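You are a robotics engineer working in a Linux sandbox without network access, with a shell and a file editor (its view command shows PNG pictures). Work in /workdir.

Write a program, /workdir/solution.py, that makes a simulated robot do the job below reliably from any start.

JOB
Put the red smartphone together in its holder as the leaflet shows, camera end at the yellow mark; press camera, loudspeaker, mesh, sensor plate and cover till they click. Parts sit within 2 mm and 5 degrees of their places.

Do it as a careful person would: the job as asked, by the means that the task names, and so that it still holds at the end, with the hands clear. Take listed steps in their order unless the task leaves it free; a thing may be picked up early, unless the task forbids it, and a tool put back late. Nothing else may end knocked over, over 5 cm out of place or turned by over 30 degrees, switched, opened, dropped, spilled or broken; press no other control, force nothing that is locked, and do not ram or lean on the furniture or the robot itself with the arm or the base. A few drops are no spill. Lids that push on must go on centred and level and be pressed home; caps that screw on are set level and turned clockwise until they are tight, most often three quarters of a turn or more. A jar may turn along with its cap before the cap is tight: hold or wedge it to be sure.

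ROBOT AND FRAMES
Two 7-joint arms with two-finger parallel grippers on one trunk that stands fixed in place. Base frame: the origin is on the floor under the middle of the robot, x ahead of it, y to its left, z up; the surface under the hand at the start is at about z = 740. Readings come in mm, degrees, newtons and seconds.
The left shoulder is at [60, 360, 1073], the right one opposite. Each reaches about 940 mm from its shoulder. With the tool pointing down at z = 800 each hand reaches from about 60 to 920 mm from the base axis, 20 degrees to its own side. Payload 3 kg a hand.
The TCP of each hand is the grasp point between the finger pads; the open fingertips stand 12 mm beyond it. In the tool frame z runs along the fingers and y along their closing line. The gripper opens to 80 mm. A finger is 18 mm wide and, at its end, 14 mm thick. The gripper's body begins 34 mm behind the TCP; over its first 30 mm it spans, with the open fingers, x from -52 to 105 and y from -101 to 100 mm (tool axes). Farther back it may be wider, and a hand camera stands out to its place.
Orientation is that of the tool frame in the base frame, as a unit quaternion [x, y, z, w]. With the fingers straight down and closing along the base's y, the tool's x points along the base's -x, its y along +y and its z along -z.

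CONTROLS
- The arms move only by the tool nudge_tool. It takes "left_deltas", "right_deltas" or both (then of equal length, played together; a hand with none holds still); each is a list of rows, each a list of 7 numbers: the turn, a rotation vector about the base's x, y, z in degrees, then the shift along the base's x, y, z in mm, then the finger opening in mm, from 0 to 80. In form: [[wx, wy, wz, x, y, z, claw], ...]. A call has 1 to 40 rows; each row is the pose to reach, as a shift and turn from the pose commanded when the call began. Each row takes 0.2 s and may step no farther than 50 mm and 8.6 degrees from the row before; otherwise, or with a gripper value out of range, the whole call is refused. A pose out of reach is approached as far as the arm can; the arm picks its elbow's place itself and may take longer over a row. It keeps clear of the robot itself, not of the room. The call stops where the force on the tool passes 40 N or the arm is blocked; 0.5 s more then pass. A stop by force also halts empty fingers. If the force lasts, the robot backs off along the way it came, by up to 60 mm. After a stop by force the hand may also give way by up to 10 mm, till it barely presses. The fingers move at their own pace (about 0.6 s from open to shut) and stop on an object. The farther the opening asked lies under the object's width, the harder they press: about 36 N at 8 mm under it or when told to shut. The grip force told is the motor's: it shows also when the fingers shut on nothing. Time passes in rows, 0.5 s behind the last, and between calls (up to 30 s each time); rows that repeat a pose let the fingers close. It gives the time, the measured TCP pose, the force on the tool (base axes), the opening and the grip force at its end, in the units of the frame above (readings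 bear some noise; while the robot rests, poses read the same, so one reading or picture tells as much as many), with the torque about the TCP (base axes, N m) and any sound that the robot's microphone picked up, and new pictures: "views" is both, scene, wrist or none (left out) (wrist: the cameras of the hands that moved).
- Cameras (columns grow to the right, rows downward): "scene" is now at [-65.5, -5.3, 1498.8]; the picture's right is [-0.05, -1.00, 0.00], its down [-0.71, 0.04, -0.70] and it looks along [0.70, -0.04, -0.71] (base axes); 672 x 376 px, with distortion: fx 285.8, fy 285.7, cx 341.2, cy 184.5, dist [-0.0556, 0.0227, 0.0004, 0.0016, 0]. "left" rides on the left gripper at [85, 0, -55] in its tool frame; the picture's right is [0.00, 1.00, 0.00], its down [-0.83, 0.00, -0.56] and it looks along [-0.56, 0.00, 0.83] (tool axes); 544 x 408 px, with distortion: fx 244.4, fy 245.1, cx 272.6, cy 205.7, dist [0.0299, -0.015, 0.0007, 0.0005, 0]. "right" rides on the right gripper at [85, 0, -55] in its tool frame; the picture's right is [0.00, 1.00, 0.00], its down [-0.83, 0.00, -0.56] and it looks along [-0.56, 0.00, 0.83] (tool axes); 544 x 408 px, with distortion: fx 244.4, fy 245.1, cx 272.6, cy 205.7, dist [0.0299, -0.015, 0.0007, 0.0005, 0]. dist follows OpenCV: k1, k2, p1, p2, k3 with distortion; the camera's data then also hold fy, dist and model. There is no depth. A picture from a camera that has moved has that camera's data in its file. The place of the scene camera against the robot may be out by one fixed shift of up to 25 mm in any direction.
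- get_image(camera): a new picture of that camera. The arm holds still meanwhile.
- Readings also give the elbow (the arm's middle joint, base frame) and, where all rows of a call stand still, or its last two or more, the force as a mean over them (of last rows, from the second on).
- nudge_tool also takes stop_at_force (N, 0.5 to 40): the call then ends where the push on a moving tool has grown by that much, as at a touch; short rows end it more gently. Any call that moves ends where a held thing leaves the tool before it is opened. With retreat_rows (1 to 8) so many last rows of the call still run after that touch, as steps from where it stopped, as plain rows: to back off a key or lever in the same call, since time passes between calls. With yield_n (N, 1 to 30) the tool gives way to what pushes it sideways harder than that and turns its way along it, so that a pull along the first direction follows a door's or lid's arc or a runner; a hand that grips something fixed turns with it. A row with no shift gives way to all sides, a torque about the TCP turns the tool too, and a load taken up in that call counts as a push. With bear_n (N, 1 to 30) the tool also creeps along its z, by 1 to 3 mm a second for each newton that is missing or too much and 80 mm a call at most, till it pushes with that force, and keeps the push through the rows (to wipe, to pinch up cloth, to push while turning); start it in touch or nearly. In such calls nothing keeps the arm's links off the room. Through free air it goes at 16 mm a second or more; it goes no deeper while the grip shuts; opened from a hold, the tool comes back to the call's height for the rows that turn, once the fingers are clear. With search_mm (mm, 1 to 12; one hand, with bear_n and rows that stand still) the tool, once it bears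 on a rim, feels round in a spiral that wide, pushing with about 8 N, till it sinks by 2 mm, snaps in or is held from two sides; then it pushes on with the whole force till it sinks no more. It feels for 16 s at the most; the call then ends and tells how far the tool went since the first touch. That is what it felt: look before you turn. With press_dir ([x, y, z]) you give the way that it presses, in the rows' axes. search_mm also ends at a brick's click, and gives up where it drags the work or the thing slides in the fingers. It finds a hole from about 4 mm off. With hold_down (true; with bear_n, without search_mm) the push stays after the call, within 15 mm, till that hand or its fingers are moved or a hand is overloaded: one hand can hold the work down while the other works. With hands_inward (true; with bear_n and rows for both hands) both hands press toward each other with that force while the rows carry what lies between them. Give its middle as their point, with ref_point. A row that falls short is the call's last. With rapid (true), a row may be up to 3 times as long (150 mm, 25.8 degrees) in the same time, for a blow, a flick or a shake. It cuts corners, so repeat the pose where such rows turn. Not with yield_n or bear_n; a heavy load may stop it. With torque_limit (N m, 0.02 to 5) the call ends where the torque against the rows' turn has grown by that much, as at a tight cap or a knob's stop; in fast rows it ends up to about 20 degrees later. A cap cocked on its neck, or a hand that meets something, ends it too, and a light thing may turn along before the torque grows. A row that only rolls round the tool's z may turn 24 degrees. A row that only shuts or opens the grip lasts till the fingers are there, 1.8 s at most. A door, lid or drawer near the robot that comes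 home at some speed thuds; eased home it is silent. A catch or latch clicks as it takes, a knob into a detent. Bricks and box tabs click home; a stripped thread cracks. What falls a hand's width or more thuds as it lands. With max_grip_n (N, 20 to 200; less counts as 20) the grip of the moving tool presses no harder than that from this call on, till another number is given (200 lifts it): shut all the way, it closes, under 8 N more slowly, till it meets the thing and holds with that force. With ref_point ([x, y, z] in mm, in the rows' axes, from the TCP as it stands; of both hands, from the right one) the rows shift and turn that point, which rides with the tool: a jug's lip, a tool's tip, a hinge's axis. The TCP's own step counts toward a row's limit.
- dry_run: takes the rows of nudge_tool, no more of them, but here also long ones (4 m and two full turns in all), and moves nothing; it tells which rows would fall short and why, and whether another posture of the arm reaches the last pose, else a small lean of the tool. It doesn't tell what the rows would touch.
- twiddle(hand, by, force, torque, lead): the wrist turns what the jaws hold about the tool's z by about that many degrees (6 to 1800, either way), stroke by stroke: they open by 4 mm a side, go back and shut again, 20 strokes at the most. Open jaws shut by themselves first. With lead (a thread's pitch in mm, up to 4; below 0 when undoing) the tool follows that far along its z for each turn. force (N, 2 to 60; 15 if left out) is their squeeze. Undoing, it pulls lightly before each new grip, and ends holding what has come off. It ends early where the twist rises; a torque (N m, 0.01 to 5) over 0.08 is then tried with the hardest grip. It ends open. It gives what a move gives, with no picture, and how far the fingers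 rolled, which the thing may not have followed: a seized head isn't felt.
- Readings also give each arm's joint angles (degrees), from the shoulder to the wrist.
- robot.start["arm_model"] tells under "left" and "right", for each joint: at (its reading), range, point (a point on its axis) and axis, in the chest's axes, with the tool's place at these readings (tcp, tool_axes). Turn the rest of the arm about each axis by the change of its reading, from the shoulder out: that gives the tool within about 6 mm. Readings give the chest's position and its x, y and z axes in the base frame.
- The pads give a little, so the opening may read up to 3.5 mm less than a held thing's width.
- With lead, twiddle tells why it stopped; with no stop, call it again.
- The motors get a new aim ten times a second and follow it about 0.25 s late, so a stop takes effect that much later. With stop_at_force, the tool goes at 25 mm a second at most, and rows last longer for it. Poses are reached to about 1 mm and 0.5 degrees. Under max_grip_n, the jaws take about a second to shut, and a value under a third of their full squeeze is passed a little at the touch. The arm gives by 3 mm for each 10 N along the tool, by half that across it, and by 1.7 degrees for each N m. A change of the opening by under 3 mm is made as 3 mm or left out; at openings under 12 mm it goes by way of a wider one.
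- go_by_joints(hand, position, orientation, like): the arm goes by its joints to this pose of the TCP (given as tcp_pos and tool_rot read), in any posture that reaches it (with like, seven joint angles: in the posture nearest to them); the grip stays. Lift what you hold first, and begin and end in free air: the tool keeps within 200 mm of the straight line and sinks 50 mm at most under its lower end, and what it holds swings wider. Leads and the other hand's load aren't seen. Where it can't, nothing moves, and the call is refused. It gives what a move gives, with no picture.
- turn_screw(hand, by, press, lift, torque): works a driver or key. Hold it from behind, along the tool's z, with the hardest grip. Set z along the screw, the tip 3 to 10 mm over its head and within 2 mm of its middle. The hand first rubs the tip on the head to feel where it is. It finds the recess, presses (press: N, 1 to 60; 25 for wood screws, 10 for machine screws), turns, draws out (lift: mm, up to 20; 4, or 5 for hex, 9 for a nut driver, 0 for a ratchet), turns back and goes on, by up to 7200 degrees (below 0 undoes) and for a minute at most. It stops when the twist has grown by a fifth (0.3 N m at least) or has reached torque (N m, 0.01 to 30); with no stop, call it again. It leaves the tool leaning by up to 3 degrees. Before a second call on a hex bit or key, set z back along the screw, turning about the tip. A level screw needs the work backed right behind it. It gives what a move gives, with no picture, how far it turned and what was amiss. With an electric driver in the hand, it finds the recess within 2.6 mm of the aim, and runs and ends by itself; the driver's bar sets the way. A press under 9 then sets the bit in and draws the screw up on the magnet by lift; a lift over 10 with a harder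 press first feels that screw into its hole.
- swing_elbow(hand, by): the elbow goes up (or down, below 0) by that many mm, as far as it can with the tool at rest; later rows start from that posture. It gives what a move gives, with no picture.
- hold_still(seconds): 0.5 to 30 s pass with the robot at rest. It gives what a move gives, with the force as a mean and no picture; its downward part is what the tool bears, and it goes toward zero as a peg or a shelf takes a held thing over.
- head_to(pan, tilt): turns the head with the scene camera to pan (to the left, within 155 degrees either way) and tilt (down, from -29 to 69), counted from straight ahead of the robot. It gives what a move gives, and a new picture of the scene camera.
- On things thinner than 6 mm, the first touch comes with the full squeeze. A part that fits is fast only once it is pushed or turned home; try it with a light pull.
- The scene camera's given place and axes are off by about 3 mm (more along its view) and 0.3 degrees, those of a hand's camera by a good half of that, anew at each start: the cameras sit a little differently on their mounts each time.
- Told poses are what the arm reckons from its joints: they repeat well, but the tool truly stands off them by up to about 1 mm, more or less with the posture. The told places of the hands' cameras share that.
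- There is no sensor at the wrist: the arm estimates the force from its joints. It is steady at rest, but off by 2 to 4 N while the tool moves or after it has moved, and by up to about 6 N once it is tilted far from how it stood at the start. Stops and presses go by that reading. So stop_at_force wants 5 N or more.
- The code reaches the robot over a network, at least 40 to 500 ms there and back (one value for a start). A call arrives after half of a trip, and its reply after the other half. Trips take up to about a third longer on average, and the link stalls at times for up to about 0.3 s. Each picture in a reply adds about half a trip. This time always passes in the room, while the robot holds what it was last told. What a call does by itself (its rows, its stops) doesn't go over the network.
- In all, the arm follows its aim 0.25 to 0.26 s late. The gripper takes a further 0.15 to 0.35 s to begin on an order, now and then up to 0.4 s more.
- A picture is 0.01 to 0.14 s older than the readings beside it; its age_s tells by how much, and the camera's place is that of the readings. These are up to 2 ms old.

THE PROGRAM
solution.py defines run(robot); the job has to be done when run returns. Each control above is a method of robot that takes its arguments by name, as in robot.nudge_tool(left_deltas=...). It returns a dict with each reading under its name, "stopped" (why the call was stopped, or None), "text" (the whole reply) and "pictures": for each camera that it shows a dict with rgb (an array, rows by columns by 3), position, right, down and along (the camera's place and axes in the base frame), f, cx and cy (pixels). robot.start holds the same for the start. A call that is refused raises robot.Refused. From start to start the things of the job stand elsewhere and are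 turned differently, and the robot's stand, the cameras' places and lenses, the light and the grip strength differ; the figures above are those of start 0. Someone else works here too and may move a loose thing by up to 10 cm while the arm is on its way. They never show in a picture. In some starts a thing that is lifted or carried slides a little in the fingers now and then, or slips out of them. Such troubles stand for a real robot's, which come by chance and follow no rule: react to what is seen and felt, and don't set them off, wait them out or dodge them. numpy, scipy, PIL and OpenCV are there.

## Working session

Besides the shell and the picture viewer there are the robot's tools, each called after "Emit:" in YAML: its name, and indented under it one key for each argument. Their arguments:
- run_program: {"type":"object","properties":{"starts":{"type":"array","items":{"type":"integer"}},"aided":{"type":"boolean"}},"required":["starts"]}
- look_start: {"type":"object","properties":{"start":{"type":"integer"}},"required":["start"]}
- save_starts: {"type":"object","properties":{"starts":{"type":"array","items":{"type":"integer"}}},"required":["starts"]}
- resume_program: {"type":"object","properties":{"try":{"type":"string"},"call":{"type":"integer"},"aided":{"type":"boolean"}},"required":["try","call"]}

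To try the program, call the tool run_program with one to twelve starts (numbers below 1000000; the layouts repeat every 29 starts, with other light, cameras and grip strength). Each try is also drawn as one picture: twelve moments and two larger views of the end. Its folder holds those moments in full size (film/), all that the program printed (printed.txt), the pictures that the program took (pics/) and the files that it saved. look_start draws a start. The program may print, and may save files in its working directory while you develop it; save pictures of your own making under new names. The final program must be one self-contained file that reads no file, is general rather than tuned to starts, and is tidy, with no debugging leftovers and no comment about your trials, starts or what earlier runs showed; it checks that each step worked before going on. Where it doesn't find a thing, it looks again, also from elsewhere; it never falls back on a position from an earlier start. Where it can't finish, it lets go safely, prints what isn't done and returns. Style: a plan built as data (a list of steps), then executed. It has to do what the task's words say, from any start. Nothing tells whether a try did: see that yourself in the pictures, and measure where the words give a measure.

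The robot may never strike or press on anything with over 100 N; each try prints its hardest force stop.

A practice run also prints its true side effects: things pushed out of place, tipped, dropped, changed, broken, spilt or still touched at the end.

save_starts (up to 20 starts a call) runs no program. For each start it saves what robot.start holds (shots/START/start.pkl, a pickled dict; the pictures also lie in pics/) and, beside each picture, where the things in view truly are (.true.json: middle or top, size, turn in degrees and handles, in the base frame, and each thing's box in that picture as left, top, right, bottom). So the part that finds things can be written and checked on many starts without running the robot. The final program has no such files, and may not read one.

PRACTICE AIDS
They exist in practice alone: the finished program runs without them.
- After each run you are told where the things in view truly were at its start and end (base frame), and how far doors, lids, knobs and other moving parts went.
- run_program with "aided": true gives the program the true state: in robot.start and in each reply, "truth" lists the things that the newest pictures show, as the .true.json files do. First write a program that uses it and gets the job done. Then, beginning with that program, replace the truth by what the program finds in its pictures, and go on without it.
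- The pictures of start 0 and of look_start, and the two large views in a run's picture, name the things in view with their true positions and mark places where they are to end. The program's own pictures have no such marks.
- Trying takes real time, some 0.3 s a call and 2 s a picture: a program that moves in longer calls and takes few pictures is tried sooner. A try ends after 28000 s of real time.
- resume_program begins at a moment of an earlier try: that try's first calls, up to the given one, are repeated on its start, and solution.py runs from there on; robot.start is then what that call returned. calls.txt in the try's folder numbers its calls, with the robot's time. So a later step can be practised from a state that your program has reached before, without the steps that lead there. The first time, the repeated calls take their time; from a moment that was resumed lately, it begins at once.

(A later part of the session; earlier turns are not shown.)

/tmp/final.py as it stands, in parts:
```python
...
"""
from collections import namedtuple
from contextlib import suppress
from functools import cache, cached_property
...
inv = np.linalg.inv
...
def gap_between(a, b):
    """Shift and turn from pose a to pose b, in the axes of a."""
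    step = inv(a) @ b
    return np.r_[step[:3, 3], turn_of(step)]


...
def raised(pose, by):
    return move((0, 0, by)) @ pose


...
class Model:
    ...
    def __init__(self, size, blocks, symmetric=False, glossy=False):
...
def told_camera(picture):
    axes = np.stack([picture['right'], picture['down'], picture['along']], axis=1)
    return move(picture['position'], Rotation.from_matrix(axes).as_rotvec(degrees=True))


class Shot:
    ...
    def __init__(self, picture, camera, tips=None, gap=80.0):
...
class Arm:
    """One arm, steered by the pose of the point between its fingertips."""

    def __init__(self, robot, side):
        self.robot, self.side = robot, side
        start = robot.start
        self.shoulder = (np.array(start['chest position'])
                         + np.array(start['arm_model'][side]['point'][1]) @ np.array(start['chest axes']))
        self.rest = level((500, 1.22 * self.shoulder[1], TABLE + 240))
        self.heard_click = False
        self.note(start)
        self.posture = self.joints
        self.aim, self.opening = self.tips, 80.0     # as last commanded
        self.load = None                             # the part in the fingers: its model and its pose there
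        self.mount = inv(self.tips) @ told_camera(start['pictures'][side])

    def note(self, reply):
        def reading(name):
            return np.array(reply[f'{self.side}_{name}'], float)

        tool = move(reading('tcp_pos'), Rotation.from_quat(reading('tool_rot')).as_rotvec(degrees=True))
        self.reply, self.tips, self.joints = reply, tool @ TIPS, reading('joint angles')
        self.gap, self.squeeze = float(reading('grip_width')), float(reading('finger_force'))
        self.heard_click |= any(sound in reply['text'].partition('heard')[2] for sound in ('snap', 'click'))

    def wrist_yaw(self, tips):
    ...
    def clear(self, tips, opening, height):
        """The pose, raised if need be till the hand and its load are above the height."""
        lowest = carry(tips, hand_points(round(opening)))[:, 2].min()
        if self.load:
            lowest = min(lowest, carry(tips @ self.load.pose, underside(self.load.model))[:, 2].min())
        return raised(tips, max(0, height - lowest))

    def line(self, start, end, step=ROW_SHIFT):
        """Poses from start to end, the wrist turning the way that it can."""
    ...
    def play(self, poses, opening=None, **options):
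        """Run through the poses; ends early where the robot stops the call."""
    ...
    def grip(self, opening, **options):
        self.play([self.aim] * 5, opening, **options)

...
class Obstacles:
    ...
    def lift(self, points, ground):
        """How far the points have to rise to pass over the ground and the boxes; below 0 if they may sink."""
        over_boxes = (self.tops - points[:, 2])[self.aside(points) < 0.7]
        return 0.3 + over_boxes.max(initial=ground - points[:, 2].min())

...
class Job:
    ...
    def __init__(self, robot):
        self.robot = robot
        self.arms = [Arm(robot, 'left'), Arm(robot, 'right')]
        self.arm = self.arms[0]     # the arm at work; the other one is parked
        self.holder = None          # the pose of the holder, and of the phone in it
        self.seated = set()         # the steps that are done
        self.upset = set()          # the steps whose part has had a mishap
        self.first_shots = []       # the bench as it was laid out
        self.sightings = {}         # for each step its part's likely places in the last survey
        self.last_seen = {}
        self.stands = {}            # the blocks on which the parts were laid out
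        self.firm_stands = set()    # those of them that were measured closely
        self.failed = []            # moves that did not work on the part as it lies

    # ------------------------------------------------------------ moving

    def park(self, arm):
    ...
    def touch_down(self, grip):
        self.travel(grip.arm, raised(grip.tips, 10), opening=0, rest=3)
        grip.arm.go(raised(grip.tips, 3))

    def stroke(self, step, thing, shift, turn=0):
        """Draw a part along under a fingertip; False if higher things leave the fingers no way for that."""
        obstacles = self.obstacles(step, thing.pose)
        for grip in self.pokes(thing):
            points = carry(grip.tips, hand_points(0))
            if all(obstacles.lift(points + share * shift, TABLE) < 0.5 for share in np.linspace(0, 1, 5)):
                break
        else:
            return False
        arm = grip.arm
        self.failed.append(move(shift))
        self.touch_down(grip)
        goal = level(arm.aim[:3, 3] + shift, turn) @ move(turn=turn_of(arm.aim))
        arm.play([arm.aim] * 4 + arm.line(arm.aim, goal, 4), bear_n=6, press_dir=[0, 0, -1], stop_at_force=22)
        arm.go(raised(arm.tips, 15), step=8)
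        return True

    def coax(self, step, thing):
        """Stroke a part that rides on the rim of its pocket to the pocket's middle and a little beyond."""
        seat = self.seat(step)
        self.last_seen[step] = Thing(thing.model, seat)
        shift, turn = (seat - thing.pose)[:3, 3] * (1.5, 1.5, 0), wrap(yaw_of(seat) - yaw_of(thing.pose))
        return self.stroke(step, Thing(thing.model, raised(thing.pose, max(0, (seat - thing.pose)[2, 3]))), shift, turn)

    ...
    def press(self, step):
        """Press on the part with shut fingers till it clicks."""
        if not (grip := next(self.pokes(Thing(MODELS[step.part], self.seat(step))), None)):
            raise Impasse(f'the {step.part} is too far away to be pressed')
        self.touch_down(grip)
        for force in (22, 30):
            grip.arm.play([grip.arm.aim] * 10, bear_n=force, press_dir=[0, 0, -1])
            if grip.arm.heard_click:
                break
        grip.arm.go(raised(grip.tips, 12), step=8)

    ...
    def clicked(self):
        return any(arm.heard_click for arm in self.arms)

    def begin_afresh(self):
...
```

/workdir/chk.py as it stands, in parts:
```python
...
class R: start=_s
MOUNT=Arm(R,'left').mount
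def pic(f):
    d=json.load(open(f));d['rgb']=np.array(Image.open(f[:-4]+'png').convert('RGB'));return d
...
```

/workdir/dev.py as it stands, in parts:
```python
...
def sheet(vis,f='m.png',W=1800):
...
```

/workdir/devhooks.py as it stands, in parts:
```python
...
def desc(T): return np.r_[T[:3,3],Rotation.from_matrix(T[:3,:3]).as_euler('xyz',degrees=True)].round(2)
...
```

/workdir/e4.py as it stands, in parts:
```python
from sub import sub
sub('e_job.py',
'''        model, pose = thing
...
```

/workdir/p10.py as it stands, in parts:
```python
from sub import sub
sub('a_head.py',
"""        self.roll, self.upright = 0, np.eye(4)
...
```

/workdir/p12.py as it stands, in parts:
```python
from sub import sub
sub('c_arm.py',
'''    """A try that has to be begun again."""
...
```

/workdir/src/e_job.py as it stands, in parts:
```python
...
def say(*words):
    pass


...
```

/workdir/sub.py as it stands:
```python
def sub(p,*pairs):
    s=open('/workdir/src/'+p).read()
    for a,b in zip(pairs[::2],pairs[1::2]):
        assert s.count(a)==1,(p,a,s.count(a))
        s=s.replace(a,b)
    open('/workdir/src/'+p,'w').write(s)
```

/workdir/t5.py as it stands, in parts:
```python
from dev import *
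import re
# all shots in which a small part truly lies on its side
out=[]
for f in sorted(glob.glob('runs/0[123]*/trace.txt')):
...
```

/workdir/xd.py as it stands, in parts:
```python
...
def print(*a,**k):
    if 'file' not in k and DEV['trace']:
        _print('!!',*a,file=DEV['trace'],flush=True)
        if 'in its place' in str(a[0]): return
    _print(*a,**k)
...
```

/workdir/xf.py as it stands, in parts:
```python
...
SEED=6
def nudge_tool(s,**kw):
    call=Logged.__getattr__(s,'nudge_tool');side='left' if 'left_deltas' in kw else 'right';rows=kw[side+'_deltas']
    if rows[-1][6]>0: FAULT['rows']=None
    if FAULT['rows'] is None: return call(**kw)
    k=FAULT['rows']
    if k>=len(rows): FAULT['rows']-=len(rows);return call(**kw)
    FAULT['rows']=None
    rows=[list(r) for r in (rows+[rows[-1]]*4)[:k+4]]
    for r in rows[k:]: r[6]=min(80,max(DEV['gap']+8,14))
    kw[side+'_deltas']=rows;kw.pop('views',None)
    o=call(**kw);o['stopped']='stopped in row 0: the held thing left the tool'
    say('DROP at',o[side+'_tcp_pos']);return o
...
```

```bash
cd /workdir && for f in runs/041_start{130,131,137,144}/log.txt runs/040_start{143,131}/log.txt; do echo $f; tail -8 $f | grep -B1 -A3 bear_n | sed 's/  */ /g; s/ real=[^ ]*//; s/[a-z]* joints allow[^]]*]//; s/J \[[^]]*\]//; s/nudge_tool//; s/, .press_dir.: .0, 0, -1.//' | cut -c1-200; done
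```

```text
runs/041_start130/log.txt
#360  left t=1002.6 (2, array([ 0. , 0. , 0. , 0.01, -0.09, -7.09, 0. ])) {} at [748.3, -30.2, 779.1] F [0.1, 0.3, 0.6] w 14.1 0.0  
#361  left t=1005.3 (10, array([0., 0., 0., 0., 0., 0., 0.])) {'bear_n': 22} at [749.4, -30.6, 776.7] F [-9.6, 6.8, 21.9] w 0.0 0.0  
#362  left t=1008.1 (10, array([0., 0., 0., 0., 0., 0., 0.])) {'bear_n': 30} at [749.6, -30.7, 775.6] F [-15.5, 10.5, 30.1] w 0.0 0.1   | heard: snap
#363  left t=1009.4 (3, array([ 0.34, 0.23, -0.15, -1.23, 0.43, 11.33, 0. ])) {} at [749.6, -30.8, 775.9] F [-0.8, 2.5, 10.1] w 0.0 0.0  
#364  left t=1010.7 (3, array([-0.23, 0.12, -0.26, -1.38, 0.6 , 11.86, 0. ])) {} at [745.8, -29.4, 781.2] F [1.6, -0.4, -1.3] w 0.0 0.1  
#365  left t=1011.9 (2, array([-0.34, -0.46, 0.2 , 2.42, -0.8 , 6.56, 0. ])) {} at [747.7, -30.1, 788.0] F [0.4, -0.8, 0.1] w 0.0 0.0  
runs/041_start131/log.txt
#270  left t=718.4 (2, array([-0. , 0. , 0. , -0.08, 0.05, -6.98, 0. ])) {} at [747.5, 69.8, 778.6] F [2.0, 0.9, -1.3] w 23.9 0.1  
#271  left t=721.1 (10, array([-0., 0., 0., 0., 0., 0., 0.])) {'bear_n': 22} at [749.1, 69.4, 776.1] F [-7.3, 2.5, 21.6] w 0.0 18.8   | heard: snap
#272  left t=722.4 (3, array([ 0.23, 0.34, 0.29, -1.25, 0.61, 12.28, 0. ])) {} at [747.1, 70.1, 776.5] F [2.0, -1.2, 2.2] w 0.0 18.3  
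#273  left t=723.6 (3, array([-0.23, -0.11, -0.05, 0.74, -0.09, 11.88, 0. ])) {} at [747.1, 70.4, 786.7] F [1.3, 0.1, -0.9] w 0.0 18.2  
#274  left t=727.1 (14, array([ -0. , 0. , 0.05, -247.65, 368.83, 204.04, 0. ])) {} at [498.9, 438.5, 990.7] F [1.1, -0.9, -0.6] w 0.0 18.4  
runs/041_start137/log.txt
#398  right t=993.8 (2, array([ 0. , -0. , 0. , -0.06, -0.08, -7.06, 0. ])) {} at [748.1, 19.3, 777.9] F [-1.4, 1.4, 0.2] w 25.0 0.0  
#399  right t=996.3 (10, array([ 0., -0., 0., 0., 0., 0., 0.])) {'bear_n': 22} at [749.8, 20.8, 775.4] F [-7.1, -3.6, 22.9] w 0.0 10.4   | heard: snap
#400  right t=997.5 (3, array([-0.46, 0.23, 0. , -1.96, -0.81, 12.05, 0. ])) {} at [747.0, 19.4, 775.9] F [0.5, 0.6, 2.8] w 0.0 10.9  
#401  right t=998.7 (3, array([-0. , -0.12, 0. , 0.84, 0.59, 11.55, 0. ])) {} at [746.2, 19.5, 785.4] F [-2.0, 2.4, -1.0] w 0.0 10.9  
#402  right t=999.6 (2, array([-0. , -0.34, 0. , 1.64, 0.49, 2.06, 0. ])) {} at [748.3, 20.0, 787.2] F [-0.3, 1.3, 0.7] w 0.0 11.2  
runs/041_start144/log.txt
#354  right t=1100.6 (2, array([ 0. , 0. , 0. , -0.03, 0.01, -7.05, 0. ])) {} at [691.6, 12.1, 778.9] F [-0.3, -1.3, 2.1] w 20.2 0.0  
#355  right t=1103.2 (10, array([0., 0., 0., 0., 0., 0., 0.])) {'bear_n': 22} at [692.1, 12.8, 776.2] F [-6.9, -5.5, 22.1] w 0.0 19.4  
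#356  right t=1105.9 (10, array([-0., 0., -0., 0., 0., 0., 0.])) {'bear_n': 30} at [692.5, 13.0, 775.5] F [-11.7, -6.9, 29.3] w 0.0 19.1   | heard: snap
#357  right t=1107.2 (3, array([-0.18, 0.42, 0.39, -0.6 , -0.69, 11.76, 0. ])) {} at [692.3, 13.0, 775.9] F [0.7, 0.0, 8.5] w 0.0 19.0  
#358  right t=1108.4 (3, array([-0. , 0. , -0.12, -0.7 , -0.84, 11.88, 0. ])) {} at [690.0, 11.0, 783.0] F [-1.0, -0.6, 1.0] w 0.0 19.3  
#359  right t=1109.5 (2, array([ 0.19, -0.17, -0.12, 1.6 , 1.16, 4.78, 0. ])) {} at [691.8, 11.9, 787.1] F [-1.2, 0.3, 1.7] w 0.0 19.1  
runs/040_start143/log.txt
#345  right t=999.4 (2, array([ 0. , 0. , 0. , -0.03, -0.01, -6.88, 0. ])) {} at [748.5, -30.1, 779.0] F [1.1, -0.4, -0.6] w 29.1 0.2  
#346  right t=1002.4 (10, array([0., 0., 0., 0., 0., 0., 0.])) {'bear_n': 22} at [750.4, -30.0, 776.3] F [-6.1, -6.0, 21.9] w 0.0 23.9   | heard: snap
#347  right t=1003.8 (3, array([ 0.12, 0.57, 0.22, -2.02, -0.01, 12.07, 0. ])) {} at [746.8, -30.2, 776.8] F [3.1, -0.8, 1.8] w 0.0 24.3  
#348  right t=1005.4 (3, array([-0. , -0.34, -0.24, 1.57, 0.19, 11.57, 0. ])) {} at [748.1, -29.8, 786.8] F [0.3, 1.2, -1.0] w 0.0 24.3  
#349  right t=1009.4 (15, array([ 0. , 0. , 0.24, -248.28, -409.11, 204.02, 0. ])) {} at [499.6, -438.7, 990.6] F [1.3, 0.9, -0.2] w 0.0 24.0  
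runs/040_start131/log.txt
#597  left t=2076.4 (2, array([-0. , 0. , -0. , 0.06, -0.07, -6.9 , 0. ])) {} at [747.8, 70.2, 778.6] F [-0.1, 0.4, 0.3] w 21.7 0.1  
#598  left t=2079.1 (10, array([-0., 0., -0., 0., 0., 0., 0.])) {'bear_n': 22} at [749.3, 71.2, 776.9] F [-6.8, 5.7, 22.5] w 0.0 22.6  
#599  left t=2081.8 (10, array([-0., -0., -0., 0., 0., 0., 0.])) {'bear_n': 30} at [749.3, 71.2, 776.7] F [-10.8, 7.4, 29.9] w 0.0 22.2  
#600  left t=2083.0 (3, array([ 0.34, 0.11, 0.23, -1.5 , -1.28, 11.25, 0. ])) {} at [749.3, 71.1, 776.7] F [1.1, 4.7, 9.5] w 0.0 22.0   | heard: snap
#601  left t=2084.3 (3, array([-0.23, 0.12, 0.23, -1.5 , -1.18, 11.4 , 0. ])) {} at [744.7, 67.4, 782.3] F [1.6, 1.1, 1.1] w 0.0 22.3   | heard: pop
#602  left t=2085.4 (2, array([-0.12, -0.57, -0.35, 3.1 , 2.52, 5.8 , 0. ])) {} at [748.1, 70.2, 788.7] F [1.2, -0.3, -0.6] w 0.0 22.3  
```

```bash
cd /workdir && cat > xp.py <<'E'
def run(robot):
    def go(name, rows, **kw):
        o = robot.nudge_tool(left_deltas=[[0, 0, 0, *r, 0] for r in rows], **kw)
        t = [(t['name'][-8:], t['centre'], t['foot_top_z'], t['tilt']) for t in o.get('truth') or [] if kw.get('views') and abs(t['centre'][0] - 748) < 70 and abs(t['centre'][1] + 30) < 40]
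        print(name, o['left_tcp_pos'], o['left_ft_force'], o['left_finger_force'], o['stopped'], [l for l in o['text'].split('\n') if 'heard' in l], t)
    for k in range(8): go('up2', [(0, 0, 2)])
    go('look', [(0, 0, 20)], views='wrist')
    for f in (22, 30):
        go('down', [(0, 0, -20)])
        go('press', [(0, 0, 0)] * 10, bear_n=f, press_dir=[0, 0, -1])
        go('up', [(0, 0, 6 * k) for k in range(1, 5)])
        go('look', [(0, 0, 15)], views='wrist')
E
cp xp.py solution.py
```

```text
(no output)
```

Emit:
resume_program:
  try: "042_start167"
  call: 246
  aided: true

```text
start 167: the program ran to its end; ended at 628 s after 17 calls; force stops 1, the hardest at 40 N; side effects: none; picture: runs/044_start167/film.png
truly, at the start (base frame, mm): compact phone frame middle [710.0, 184.0, 752.0], turned -81.0 degrees; earpiece middle [694.0, -239.0, 752.0], turned -89.0 degrees; vibration motor middle [644.0, -237.0, 752.0], turned -95.0 degrees; charging port board middle [746.0, -241.0, 752.0], turned -95.0 degrees; small main board middle [852.0, -244.0, 752.0], turned -90.0 degrees; compact battery middle [839.0, -162.0, 753.0], turned -94.0 degrees; twin camera middle [765.0, -159.0, 753.0], turned -96.0 degrees; loudspeaker middle [709.0, -157.0, 752.0], turned -89.0 degrees; slotted speaker mesh middle [653.0, -155.0, 751.0], turned -92.0 degrees; fingerprint sensor plate middle [798.0, -242.0, 750.0], turned -94.0 degrees; compact back cover middle [793.0, 62.0, 747.0], turned -84.0 degrees; new small screen middle [640.0, -370.0, 752.0], turned -90.0 degrees; parts mat middle [715.0, 140.0, 745.0], turned -83.0 degrees; parts mat middle [728.0, -370.0, 745.0], turned -90.0 degrees; parts mat middle [747.0, -201.0, 745.0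], turned -92.0 degrees; keypad middle [712.0, -505.0, 762.0], turned -90.0 degrees
truly, at the end (base frame, mm): compact phone frame middle [748.0, -30.0, 754.0], turned -90.0 degrees; compact back cover middle [748.0, -30.0, 759.0], turned -90.0 degrees; parts mat middle [747.0, -201.0, 745.0], turned -92.0 degrees; parts mat middle [715.0, 140.0, 745.0], turned -83.0 degrees; new small screen middle [640.0, -370.0, 752.0], turned -90.0 degrees; leaflet middle [1059.0, -9.0, 873.0], turned -82.0 degrees; keypad middle [712.0, -505.0, 762.0], turned -90.0 degrees; parts mat middle [728.0, -370.0, 745.0], turned -90.0 degrees; front cover middle [738.0, -505.0, 760.0], turned -90.0 degrees; cracked small screen middle [764.0, -505.0, 760.0], turned -90.0 degrees; red scrap tray middle [738.0, -635.0, 751.0], turned -90.0 degrees
up2 [747.5, -30.5, 775.9] [-12.0, 4.9, 18.0] 20.7 None [] []
up2 [747.5, -30.5, 776.0] [-9.5, 3.4, 14.5] 21.4 None [] []
up2 [747.5, -30.5, 776.1] [-7.1, 2.1, 10.9] 21.3 None [] []
up2 [747.5, -30.5, 776.1] [-5.3, 1.0, 7.5] 21.4 None [] []
up2 [747.5, -30.5, 776.2] [-3.1, -0.3, 4.0] 21.1 None [] []
up2 [747.6, -29.9, 777.5] [-1.5, -0.7, 1.5] 21.6 None ['heard: pop'] []
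up2 [747.5, -29.8, 777.5] [-1.3, -0.4, -0.7] 20.9 None [] []
up2 [747.8, -29.9, 779.7] [-1.4, -0.9, -3.4] 21.8 None [] []
look [747.7, -29.9, 799.0] [-1.3, -1.4, -3.7] 21.5 None [] [('ne frame', [748.0, -30.0, 754.0], [752.0, 757.0], 0), ('ck cover', [748.0, -30.0, 760.0], [755.0, 765.0], 0)]
down [747.8, -30.0, 780.3] [-0.3, -0.7, -2.2] 20.7 None [] []
press [747.9, -30.0, 776.0] [-10.8, 7.1, 20.5] 21.3 None ['heard: snap'] []
up [747.6, -29.9, 785.4] [-0.5, -2.3, -3.3] 21.3 None [] []
look [747.2, -29.6, 800.9] [-0.9, -0.9, -2.9] 20.8 None [] [('ne frame', [748.0, -30.0, 754.0], [752.0, 757.0], 0), ('ck cover', [748.0, -30.0, 759.0], [754.0, 764.0], 0)]
down [747.3, -29.7, 781.6] [-1.2, -1.9, -3.2] 21.1 None [] []
press [749.4, -28.9, 776.4] [-1.6, 1.5, -0.3] 0.0 stopped in row 6 (left hand): the force on the tool passed its limit at 40 N (the readings are from after the stop); the commanded pose is now the measured one [] []
up [748.2, -30.1, 798.5] [1.7, -0.9, -2.5] 0.0 None [] []
look [748.0, -30.0, 813.7] [0.0, -0.4, -3.3] 0.0 None [] [('ne frame', [748.0, -30.0, 754.0], [752.0, 757.0], 0), ('ck cover', [748.0, -30.0, 759.0], [754.0, 764.0], 0)]
```

```bash
cd /workdir && cp old/final_v3.py solution.py; ls runs/042_start167/pics | tail -32 | grep png | tr '\n' ' '; sed -n '196,250p' runs/042_start167/calls.txt | cut -d' ' -f1,2 | tr '\n' ' '
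```

```text
248_left.png 256_left.png 263_left.png 264_left.png 265_left.png 266_left.png 268_right.png 269_right.png 270_right.png 271_right.png 274_left.png 275_left.png 278_left.png 280_left.png 286_left.png 287_left.png 196 444.3 197 452.9 198 456.8 199 463.3 200 473.4 201 476.4 202 478.8 203 481.5 204 482.7 205 483.8 206 485.4 207 488.9 208 491.8 209 494.7 210 495.9 211 497.2 212 498.4 213 499.7 214 500.9 215 503.3 216 504.6 217 506.1 218 508.2 219 509.2 220 514.8 221 516.2 222 518.1 223 519.6 224 521.3 225 524.6 226 527.8 227 530.3 228 531.9 229 533.8 230 537.5 231 540.9 232 545.4 233 548.9 234 551.6 235 554.1 236 556.0 237 558.8 238 577.3 239 578.5 240 581.0 241 582.0 242 583.2 243 594.8 244 605.7 245 606.9 246 609.5 247 610.8 248 612.0 249 616.0 
```

```bash
cd /workdir && python - <<'E'
from sub import sub
sub('a_head.py',"from collections import namedtuple\n","import re\nfrom collections import namedtuple\n")
sub('c_arm.py',
"""    def __init__(self, robot, side):
        self.robot, self.side = robot, side
""","""    def __init__(self, robot, side, sounds):
        self.robot, self.side, self.sounds = robot, side, sounds
""",
"""        self.heard_click = False
""","",
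"""        self.heard_click |= any(sound in reply['text'].partition('heard')[2] for sound in ('snap', 'click'))
""","""        self.sounds += re.findall(r'\\b(snap|click|pop)', reply['text'].partition('heard')[2])
""")
sub('e_job.py',
"""        self.arms = [Arm(robot, 'left'), Arm(robot, 'right')]
""","""        self.sounds = []            # of the part's catch: it snaps as it takes and pops as it lets go
        self.arms = [Arm(robot, side, self.sounds) for side in ('left', 'right')]
""",
"""        \"\"\"Press on the part with shut fingers till it clicks.\"\"\"
""","""        \"\"\"Press on the part with shut fingers till it clicks, and again if it pops up as they lift.\"\"\"
""",
"""        self.touch_down(grip)
        for force in (22, 30):
            grip.arm.play([grip.arm.aim] * 10, bear_n=force, press_dir=[0, 0, -1])
            say('  pressed', force, grip.arm.reply['text'].partition('heard')[2][:10], gap_between(grip.tips, grip.arm.tips))
            if grip.arm.heard_click:
                break
        grip.arm.go(raised(grip.tips, 12), step=8)
""","""        arm = grip.arm
        for _ in range(4):
            self.touch_down(grip)
            for force in (22, 30):
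                arm.play([arm.aim] * 10, bear_n=force, press_dir=[0, 0, -1])
                say('  pressed', force, self.sounds, gap_between(grip.tips, arm.tips))
                if self.clicked():
                    break
            arm.play(arm.line(arm.aim, raised(arm.aim, 22), 6))     # the first half of this only takes the load off
            arm.go(raised(grip.tips, 12), step=8, rest=2)
            say('  lifted', self.sounds)
            if self.clicked() or not self.sounds:
                return
""",
"""        return any(arm.heard_click for arm in self.arms)
""","""        return bool(self.sounds) and self.sounds[-1] != 'pop'
""",
"""        self.failed = []
        for arm in self.arms:
            arm.heard_click = False
""","""        self.failed.clear()
        self.sounds.clear()
""")
E
sed -i "s/MOUNT=Arm(R,'left').mount/MOUNT=Arm(R,'left',[]).mount/" chk.py; ./mk.sh xd.py; python fin.py /tmp/final.py; grep -h "heard" runs/*/log.txt | sed 's/.*\(heard.*\)/\1/' | sort | uniq -c | sort -rn | cut -c1-170 | head -8
```

```text
1571 lines
    287 heard: snap
     10 heard: snap | stops so far: 1, the hardest at 40 N
      8 heard: snap | stops so far: 5, the hardest at 40 N
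      1 heard: thud | stopped in row 4 (right hand): the held thing left the tool; the commanded pose is now the measured one
      1 heard: snap | stops so far: 6, the hardest at 47 N
      1 heard: snap | stops so far: 2, the hardest at 40 N
      1 heard: pop
```

Emit:
run_program:
  starts: [166,167,169,170]
  aided: true

```text
start 166: the program ran to its end; ended at 557 s after 229 calls; force stops 0; side effects: none; picture: runs/045_start166/film.png
truly, at the start (base frame, mm): compact phone frame middle [723.0, 234.0, 752.0], turned -87.0 degrees; earpiece middle [644.0, -190.0, 752.0], turned -87.0 degrees; vibration motor middle [594.0, -190.0, 752.0], turned -93.0 degrees; charging port board middle [696.0, -190.0, 752.0], turned -93.0 degrees; small main board middle [802.0, -189.0, 752.0], turned -88.0 degrees; compact battery middle [786.0, -107.0, 753.0], turned -92.0 degrees; twin camera middle [712.0, -108.0, 753.0], turned -94.0 degrees; loudspeaker middle [656.0, -108.0, 752.0], turned -87.0 degrees; slotted speaker mesh middle [600.0, -108.0, 751.0], turned -90.0 degrees; fingerprint sensor plate middle [748.0, -190.0, 750.0], turned -92.0 degrees; compact back cover middle [604.0, 109.0, 747.0], turned -85.0 degrees; parts mat middle [723.0, 190.0, 745.0], turned -89.0 degrees; new small screen middle [640.0, -320.0, 752.0], turned -90.0 degrees; parts mat middle [728.0, -320.0, 745.0], turned -90.0 degrees; parts mat middle [696.0, -150.0, 745.0], turned -90.0 degrees; keypad middle [712.0, -455.0, 762.0], turned -90.0 degrees
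truly, at the end (base frame, mm): compact phone frame middle [748.0, 20.0, 754.0], turned -90.0 degrees; earpiece middle [800.0, 13.0, 758.0], turned -91.0 degrees; vibration motor middle [800.0, -1.0, 758.0], turned -90.0 degrees; charging port board middle [698.0, 34.0, 757.0], turned -90.0 degrees; compact battery middle [737.0, 20.0, 758.0], turned -90.0 degrees; twin camera middle [800.0, 34.0, 759.0], turned -90.0 degrees; loudspeaker middle [698.0, 6.0, 758.0], turned -90.0 degrees; slotted speaker mesh middle [694.0, 6.0, 761.0], turned -90.0 degrees; fingerprint sensor plate middle [779.0, 20.0, 760.0], turned -90.0 degrees; compact back cover middle [748.0, 20.0, 759.0], turned -90.0 degrees; new small screen middle [640.0, -320.0, 752.0], turned -90.0 degrees; keypad middle [712.0, -455.0, 762.0], turned -90.0 degrees; front cover middle [738.0, -455.0, 760.0], turned -90.0 degrees; cracked small screen middle [764.0, -455.0, 760.0], turned -90.0 degrees; parts mat middle [728.0, -320.0, 745.0], turned -90.0 degrees; red scrap tray middle [738.0, -585.0, 751.0], turned -90.0 degrees
frame: the left arm stopped in row 8 (left hand): the held thing left the tool; trying again
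calls 229 real 379

start 167: the program ran to its end; ended at 565 s after 243 calls; force stops 0; side effects: none; picture: runs/045_start167/film.png
truly, at the start (base frame, mm): compact phone frame middle [710.0, 184.0, 752.0], turned -81.0 degrees; earpiece middle [694.0, -239.0, 752.0], turned -89.0 degrees; vibration motor middle [644.0, -237.0, 752.0], turned -95.0 degrees; charging port board middle [746.0, -241.0, 752.0], turned -95.0 degrees; small main board middle [852.0, -244.0, 752.0], turned -90.0 degrees; compact battery middle [839.0, -162.0, 753.0], turned -94.0 degrees; twin camera middle [765.0, -159.0, 753.0], turned -96.0 degrees; loudspeaker middle [709.0, -157.0, 752.0], turned -89.0 degrees; slotted speaker mesh middle [653.0, -155.0, 751.0], turned -92.0 degrees; fingerprint sensor plate middle [798.0, -242.0, 750.0], turned -94.0 degrees; compact back cover middle [793.0, 62.0, 747.0], turned -84.0 degrees; new small screen middle [640.0, -370.0, 752.0], turned -90.0 degrees; parts mat middle [715.0, 140.0, 745.0], turned -83.0 degrees; parts mat middle [728.0, -370.0, 745.0], turned -90.0 degrees; parts mat middle [747.0, -201.0, 745.0], turned -92.0 degrees; keypad middle [712.0, -505.0, 762.0], turned -90.0 degrees
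truly, at the end (base frame, mm): compact phone frame middle [748.0, -30.0, 754.0], turned -90.0 degrees; compact back cover middle [748.0, -30.0, 759.0], turned -90.0 degrees; new small screen middle [640.0, -370.0, 752.0], turned -90.0 degrees; keypad middle [712.0, -505.0, 762.0], turned -90.0 degrees; parts mat middle [728.0, -370.0, 745.0], turned -90.0 degrees; front cover middle [738.0, -505.0, 760.0], turned -90.0 degrees; cracked small screen middle [764.0, -505.0, 760.0], turned -90.0 degrees; red scrap tray middle [738.0, -635.0, 751.0], turned -90.0 degrees; parts mat middle [747.0, -201.0, 745.0], turned -92.0 degrees; parts mat middle [715.0, 140.0, 745.0], turned -83.0 degrees
loudspeaker: the right arm stopped in row 5 (right hand): the held thing left the tool; trying again
calls 243 real 375

start 169: the program ran to its end; ended at 565 s after 223 calls; force stops 0; side effects: none; picture: runs/045_start169/film.png
truly, at the start (base frame, mm): compact phone frame middle [690.0, 176.0, 752.0], turned -91.0 degrees; earpiece middle [690.0, -224.0, 752.0], turned -87.0 degrees; vibration motor middle [640.0, -224.0, 752.0], turned -93.0 degrees; charging port board middle [742.0, -223.0, 752.0], turned -93.0 degrees; small main board middle [848.0, -223.0, 752.0], turned -88.0 degrees; compact battery middle [831.0, -141.0, 753.0], turned -92.0 degrees; twin camera middle [757.0, -141.0, 753.0], turned -94.0 degrees; loudspeaker middle [701.0, -142.0, 752.0], turned -87.0 degrees; slotted speaker mesh middle [645.0, -142.0, 751.0], turned -90.0 degrees; fingerprint sensor plate middle [794.0, -223.0, 750.0], turned -92.0 degrees; compact back cover middle [581.0, 14.0, 746.0], turned -177.0 degrees; parts mat middle [687.0, 132.0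, 745.0], turned -93.0 degrees; new small screen middle [640.0, -370.0, 752.0], turned -90.0 degrees; parts mat middle [728.0, -370.0, 745.0], turned -90.0 degrees; keypad middle [712.0, -505.0, 762.0], turned -90.0 degrees
truly, at the end (base frame, mm): compact phone frame middle [748.0, -30.0, 754.0], turned -90.0 degrees; small main board middle [780.0, -30.0, 757.0], turned -90.0 degrees; compact battery middle [738.0, -30.0, 758.0], turned -90.0 degrees; twin camera middle [801.0, -16.0, 759.0], turned -90.0 degrees; loudspeaker middle [699.0, -43.0, 758.0], turned -90.0 degrees; compact back cover middle [748.0, -30.0, 759.0], turned -90.0 degrees; new small screen middle [640.0, -370.0, 752.0], turned -90.0 degrees; keypad middle [712.0, -505.0, 762.0], turned -90.0 degrees; parts mat middle [728.0, -370.0, 745.0], turned -90.0 degrees; front cover middle [738.0, -505.0, 760.0], turned -90.0 degrees; cracked small screen middle [764.0, -505.0, 760.0], turned -90.0 degrees; red scrap tray middle [738.0, -635.0, 751.0], turned -90.0 degrees; parts mat middle [687.0, 132.0, 745.0], turned -93.0 degrees; parts mat middle [742.0, -183.0, 745.0], turned -90.0 degrees
calls 223 real 363

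start 170: the program ran to its end; ended at 561 s after 222 calls; force stops 0; side effects: none; picture: runs/045_start170/film.png
truly, at the start (base frame, mm): compact phone frame middle [641.0, 181.0, 752.0], turned -88.0 degrees; earpiece middle [627.0, -213.0, 752.0], turned -88.0 degrees; vibration motor middle [577.0, -212.0, 752.0], turned -94.0 degrees; charging port board middle [679.0, -214.0, 752.0], turned -94.0 degrees; small main board middle [785.0, -216.0, 752.0], turned -89.0 degrees; compact battery middle [770.0, -134.0, 753.0], turned -93.0 degrees; twin camera middle [696.0, -133.0, 753.0], turned -95.0 degrees; loudspeaker middle [640.0, -132.0, 752.0], turned -88.0 degrees; slotted speaker mesh middle [584.0, -130.0, 751.0], turned -91.0 degrees; fingerprint sensor plate middle [731.0, -215.0, 750.0], turned -93.0 degrees; compact back cover middle [685.0, 73.0, 748.0], turned 123.0 degrees; new small screen middle [640.0, -370.0, 752.0], turned -90.0 degrees; parts mat middle [641.0, 137.0, 745.0], turned -90.0 degrees; parts mat middle [728.0, -370.0, 745.0], turned -90.0 degrees; keypad middle [712.0, -505.0, 762.0], turned -90.0 degrees; front cover middle [738.0, -505.0, 760.0], turned -90.0 degrees
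truly, at the end (base frame, mm): compact phone frame middle [748.0, -30.0, 754.0], turned -90.0 degrees; compact battery middle [738.0, -30.0, 758.0], turned -90.0 degrees; twin camera middle [800.0, -16.0, 759.0], turned -90.0 degrees; compact back cover middle [748.0, -30.0, 759.0], turned -90.0 degrees; new small screen middle [640.0, -370.0, 752.0], turned -90.0 degrees; keypad middle [712.0, -505.0, 762.0], turned -90.0 degrees; parts mat middle [728.0, -370.0, 745.0], turned -90.0 degrees; front cover middle [738.0, -505.0, 760.0], turned -90.0 degrees; cracked small screen middle [764.0, -505.0, 760.0], turned -90.0 degrees; red scrap tray middle [738.0, -635.0, 751.0], turned -90.0 degrees; parts mat middle [679.0, -174.0, 745.0], turned -91.0 degrees; parts mat middle [641.0, 137.0, 745.0], turned -90.0 degrees
calls 222 real 370
```

```bash
cd /workdir && grep -c "fell short" runs/0[34]*/trace.txt | grep -v ":0"; grep -h "out of reach" runs/04[015]*/log.txt | sed 's/.*out of reach, approached as far as the arm can: [^(]*(//; s/row [0-9]*: //; s/).*//' | sed 's/[0-9.]* mm and [0-9.]* deg.*//' | sort | uniq -c; grep -h "out of reach" runs/04[015]*/log.txt | grep -o "short by [0-9.]* mm and [0-9.]*" | awk '$3>1.5 || $6>1' | sort -k3 -n | tail -20; for s in 166 170; do ls runs/042_start$s/pics | grep png | sed 's/_\(.\).*/\1/' | tr '\n' ' ' | cut -c1-500; echo; done
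```

```text
runs/033_start102/trace.txt:4
runs/037_start143/trace.txt:69
      1 the arm is stretched; short by 
000l 000r 000s 003l 005l 006l 009r 010r 011r 013r 014r 015r 018l 019l 020l 022l 023l 025l 030l 033l 039l 041l 042l 044l 048l 050l 060l 062l 071l 072l 077l 080l 081l 082l 087l 089l 093l 100l 101l 105l 107l 118l 119l 120l 121l 125l 127l 134r 135r 142r 144r 145r 146r 149r 152r 159r 160r 167r 168r 173r 175r 181r 182r 189r 190r 194r 196r 202r 203r 205r 206r 210r 212r 221l 222l 225r 226r 229r 231r 241l 242l 251r 252r 255r 257r 266r 267r 270l 271l 272l 273l 279l 282r 283r 284r 285r 286r 287r 289r 290r 

000l 000r 000s 005r 008l 009l 012r 013r 014r 016r 017r 018r 021l 023l 024l 025l 027l 029l 033l 036l 044l 045l 048r 049r 055r 057r 074r 076r 085r 086r 090r 092r 096r 097r 098r 102r 104r 105r 106r 111r 113r 114r 115r 117l 119l 120l 121l 124r 125r 129r 131r 138r 139r 140r 141r 145r 147r 153r 154r 155r 156r 159r 162r 173r 174r 181r 182r 185r 187r 196r 197r 204r 205r 209r 211r 217r 218r 219r 220r 224r 226r 234r 235r 237r 238r 244r 246r 256r 257r 264r 265r 269r 271r 276r 277r 279r 280r 281r 282r 283r 
```

```bash
cd /workdir && cat > t46.py <<'E'
from chk import *
run=sys.argv[1];a,b=map(int,sys.argv[2:4]);V=[]
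for f in sorted(glob.glob(f'runs/{run}/pics/*.json')):
    n=int(os.path.basename(f)[:3])
    if a<=n<=b and 'true' not in f:
        d=pic(f);print(os.path.basename(f)[:5],d.get('time_s'),desc(told_camera(d)@inv(MOUNT)).round().tolist())
        im=(255*(d['rgb']/255)**.7).astype(np.uint8)[::-1,::-1];im=cv2.resize(im,None,fx=.6,fy=.6,interpolation=cv2.INTER_AREA);cv2.putText(im,str(n),(3,14),0,.5,(255,255,0),1,cv2.LINE_AA);V.append(im)
sheet(V,W=1650)
E
python t46.py 042_start166 60 127; sed -n '50,110p' runs/042_start166/calls.txt | sed 's/ s nudge_tool//; s/ /:/' | tr '\n' ' '
```

```text
060_l None [795.0, -19.0, 781.0, 12.0, -3.0, -90.0]
062_l None [799.0, 27.0, 770.0, 6.0, -0.0, -90.0]
071_l None [642.0, -243.0, 785.0, 6.0, -11.0, -88.0]
072_l None [643.0, -190.0, 768.0, -0.0, -5.0, -87.0]
077_l None [644.0, -192.0, 750.0, -0.0, -5.0, -86.0]
080_l None [783.0, 21.0, 777.0, 6.0, 13.0, -88.0]
081_l None [783.0, 22.0, 777.0, 6.0, 13.0, -88.0]
082_l None [783.0, 21.0, 776.0, 6.0, 13.0, -88.0]
087_l None [833.0, 26.0, 790.0, -7.0, -13.0, 1.0]
089_l None [776.0, 24.0, 767.0, -0.0, -0.0, 0.0]
093_l None [779.0, 24.0, 757.0, -0.0, 0.0, 1.0]
100_l None [623.0, -39.0, 769.0, 0.0, 0.0, -90.0]
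101_l None [624.0, 19.0, 766.0, 0.0, -0.0, -90.0]
105_l None [624.0, 20.0, 741.0, 0.0, 0.0, -90.0]
107_l None [799.0, 13.0, 765.0, 8.0, -0.0, -90.0]
118_l None [794.0, -46.0, 781.0, 14.0, -2.0, -90.0]
119_l None [799.0, 12.0, 772.0, 8.0, 0.0, -90.0]
120_l None [594.0, -193.0, 793.0, 0.0, -5.0, -93.0]
121_l None [594.0, -191.0, 767.0, 0.0, -5.0, -93.0]
125_l None [594.0, -194.0, 750.0, 0.0, -5.0, -93.0]
127_l None [800.0, -3.0, 766.0, 9.0, -2.0, -91.0]
50:120.7 51:121.9 52:123.1 53:124.0 54:127.7 55:129.2 56:130.7 57:132.9 58:134.1 59:136.7 60:138.0 61:141.9 62:142.7 63:143.6 64:146.7 65:148.9 66:150.1 67:155.6 68:158.4 69:162.2 70:163.8 71:166.2 72:167.4 73:170.7 74:172.3 75:174.1 76:175.5 77:179.5 78:181.6 79:183.5 80:186.1 81:188.4 82:189.7 83:193.1 84:194.8 85:196.0 86:197.2 87:198.4 88:199.6 89:200.6 90:202.8 91:204.0 92:205.7 93:207.4 94:211.7 95:212.9 96:214.4 97:216.4 98:219.2 99:220.5 100:224.5 101:226.3 102:227.5 103:229.5 104:230.7 105:236.0 106:241.4 107:243.1 108:250.1 109:251.1 110:252.9 
```

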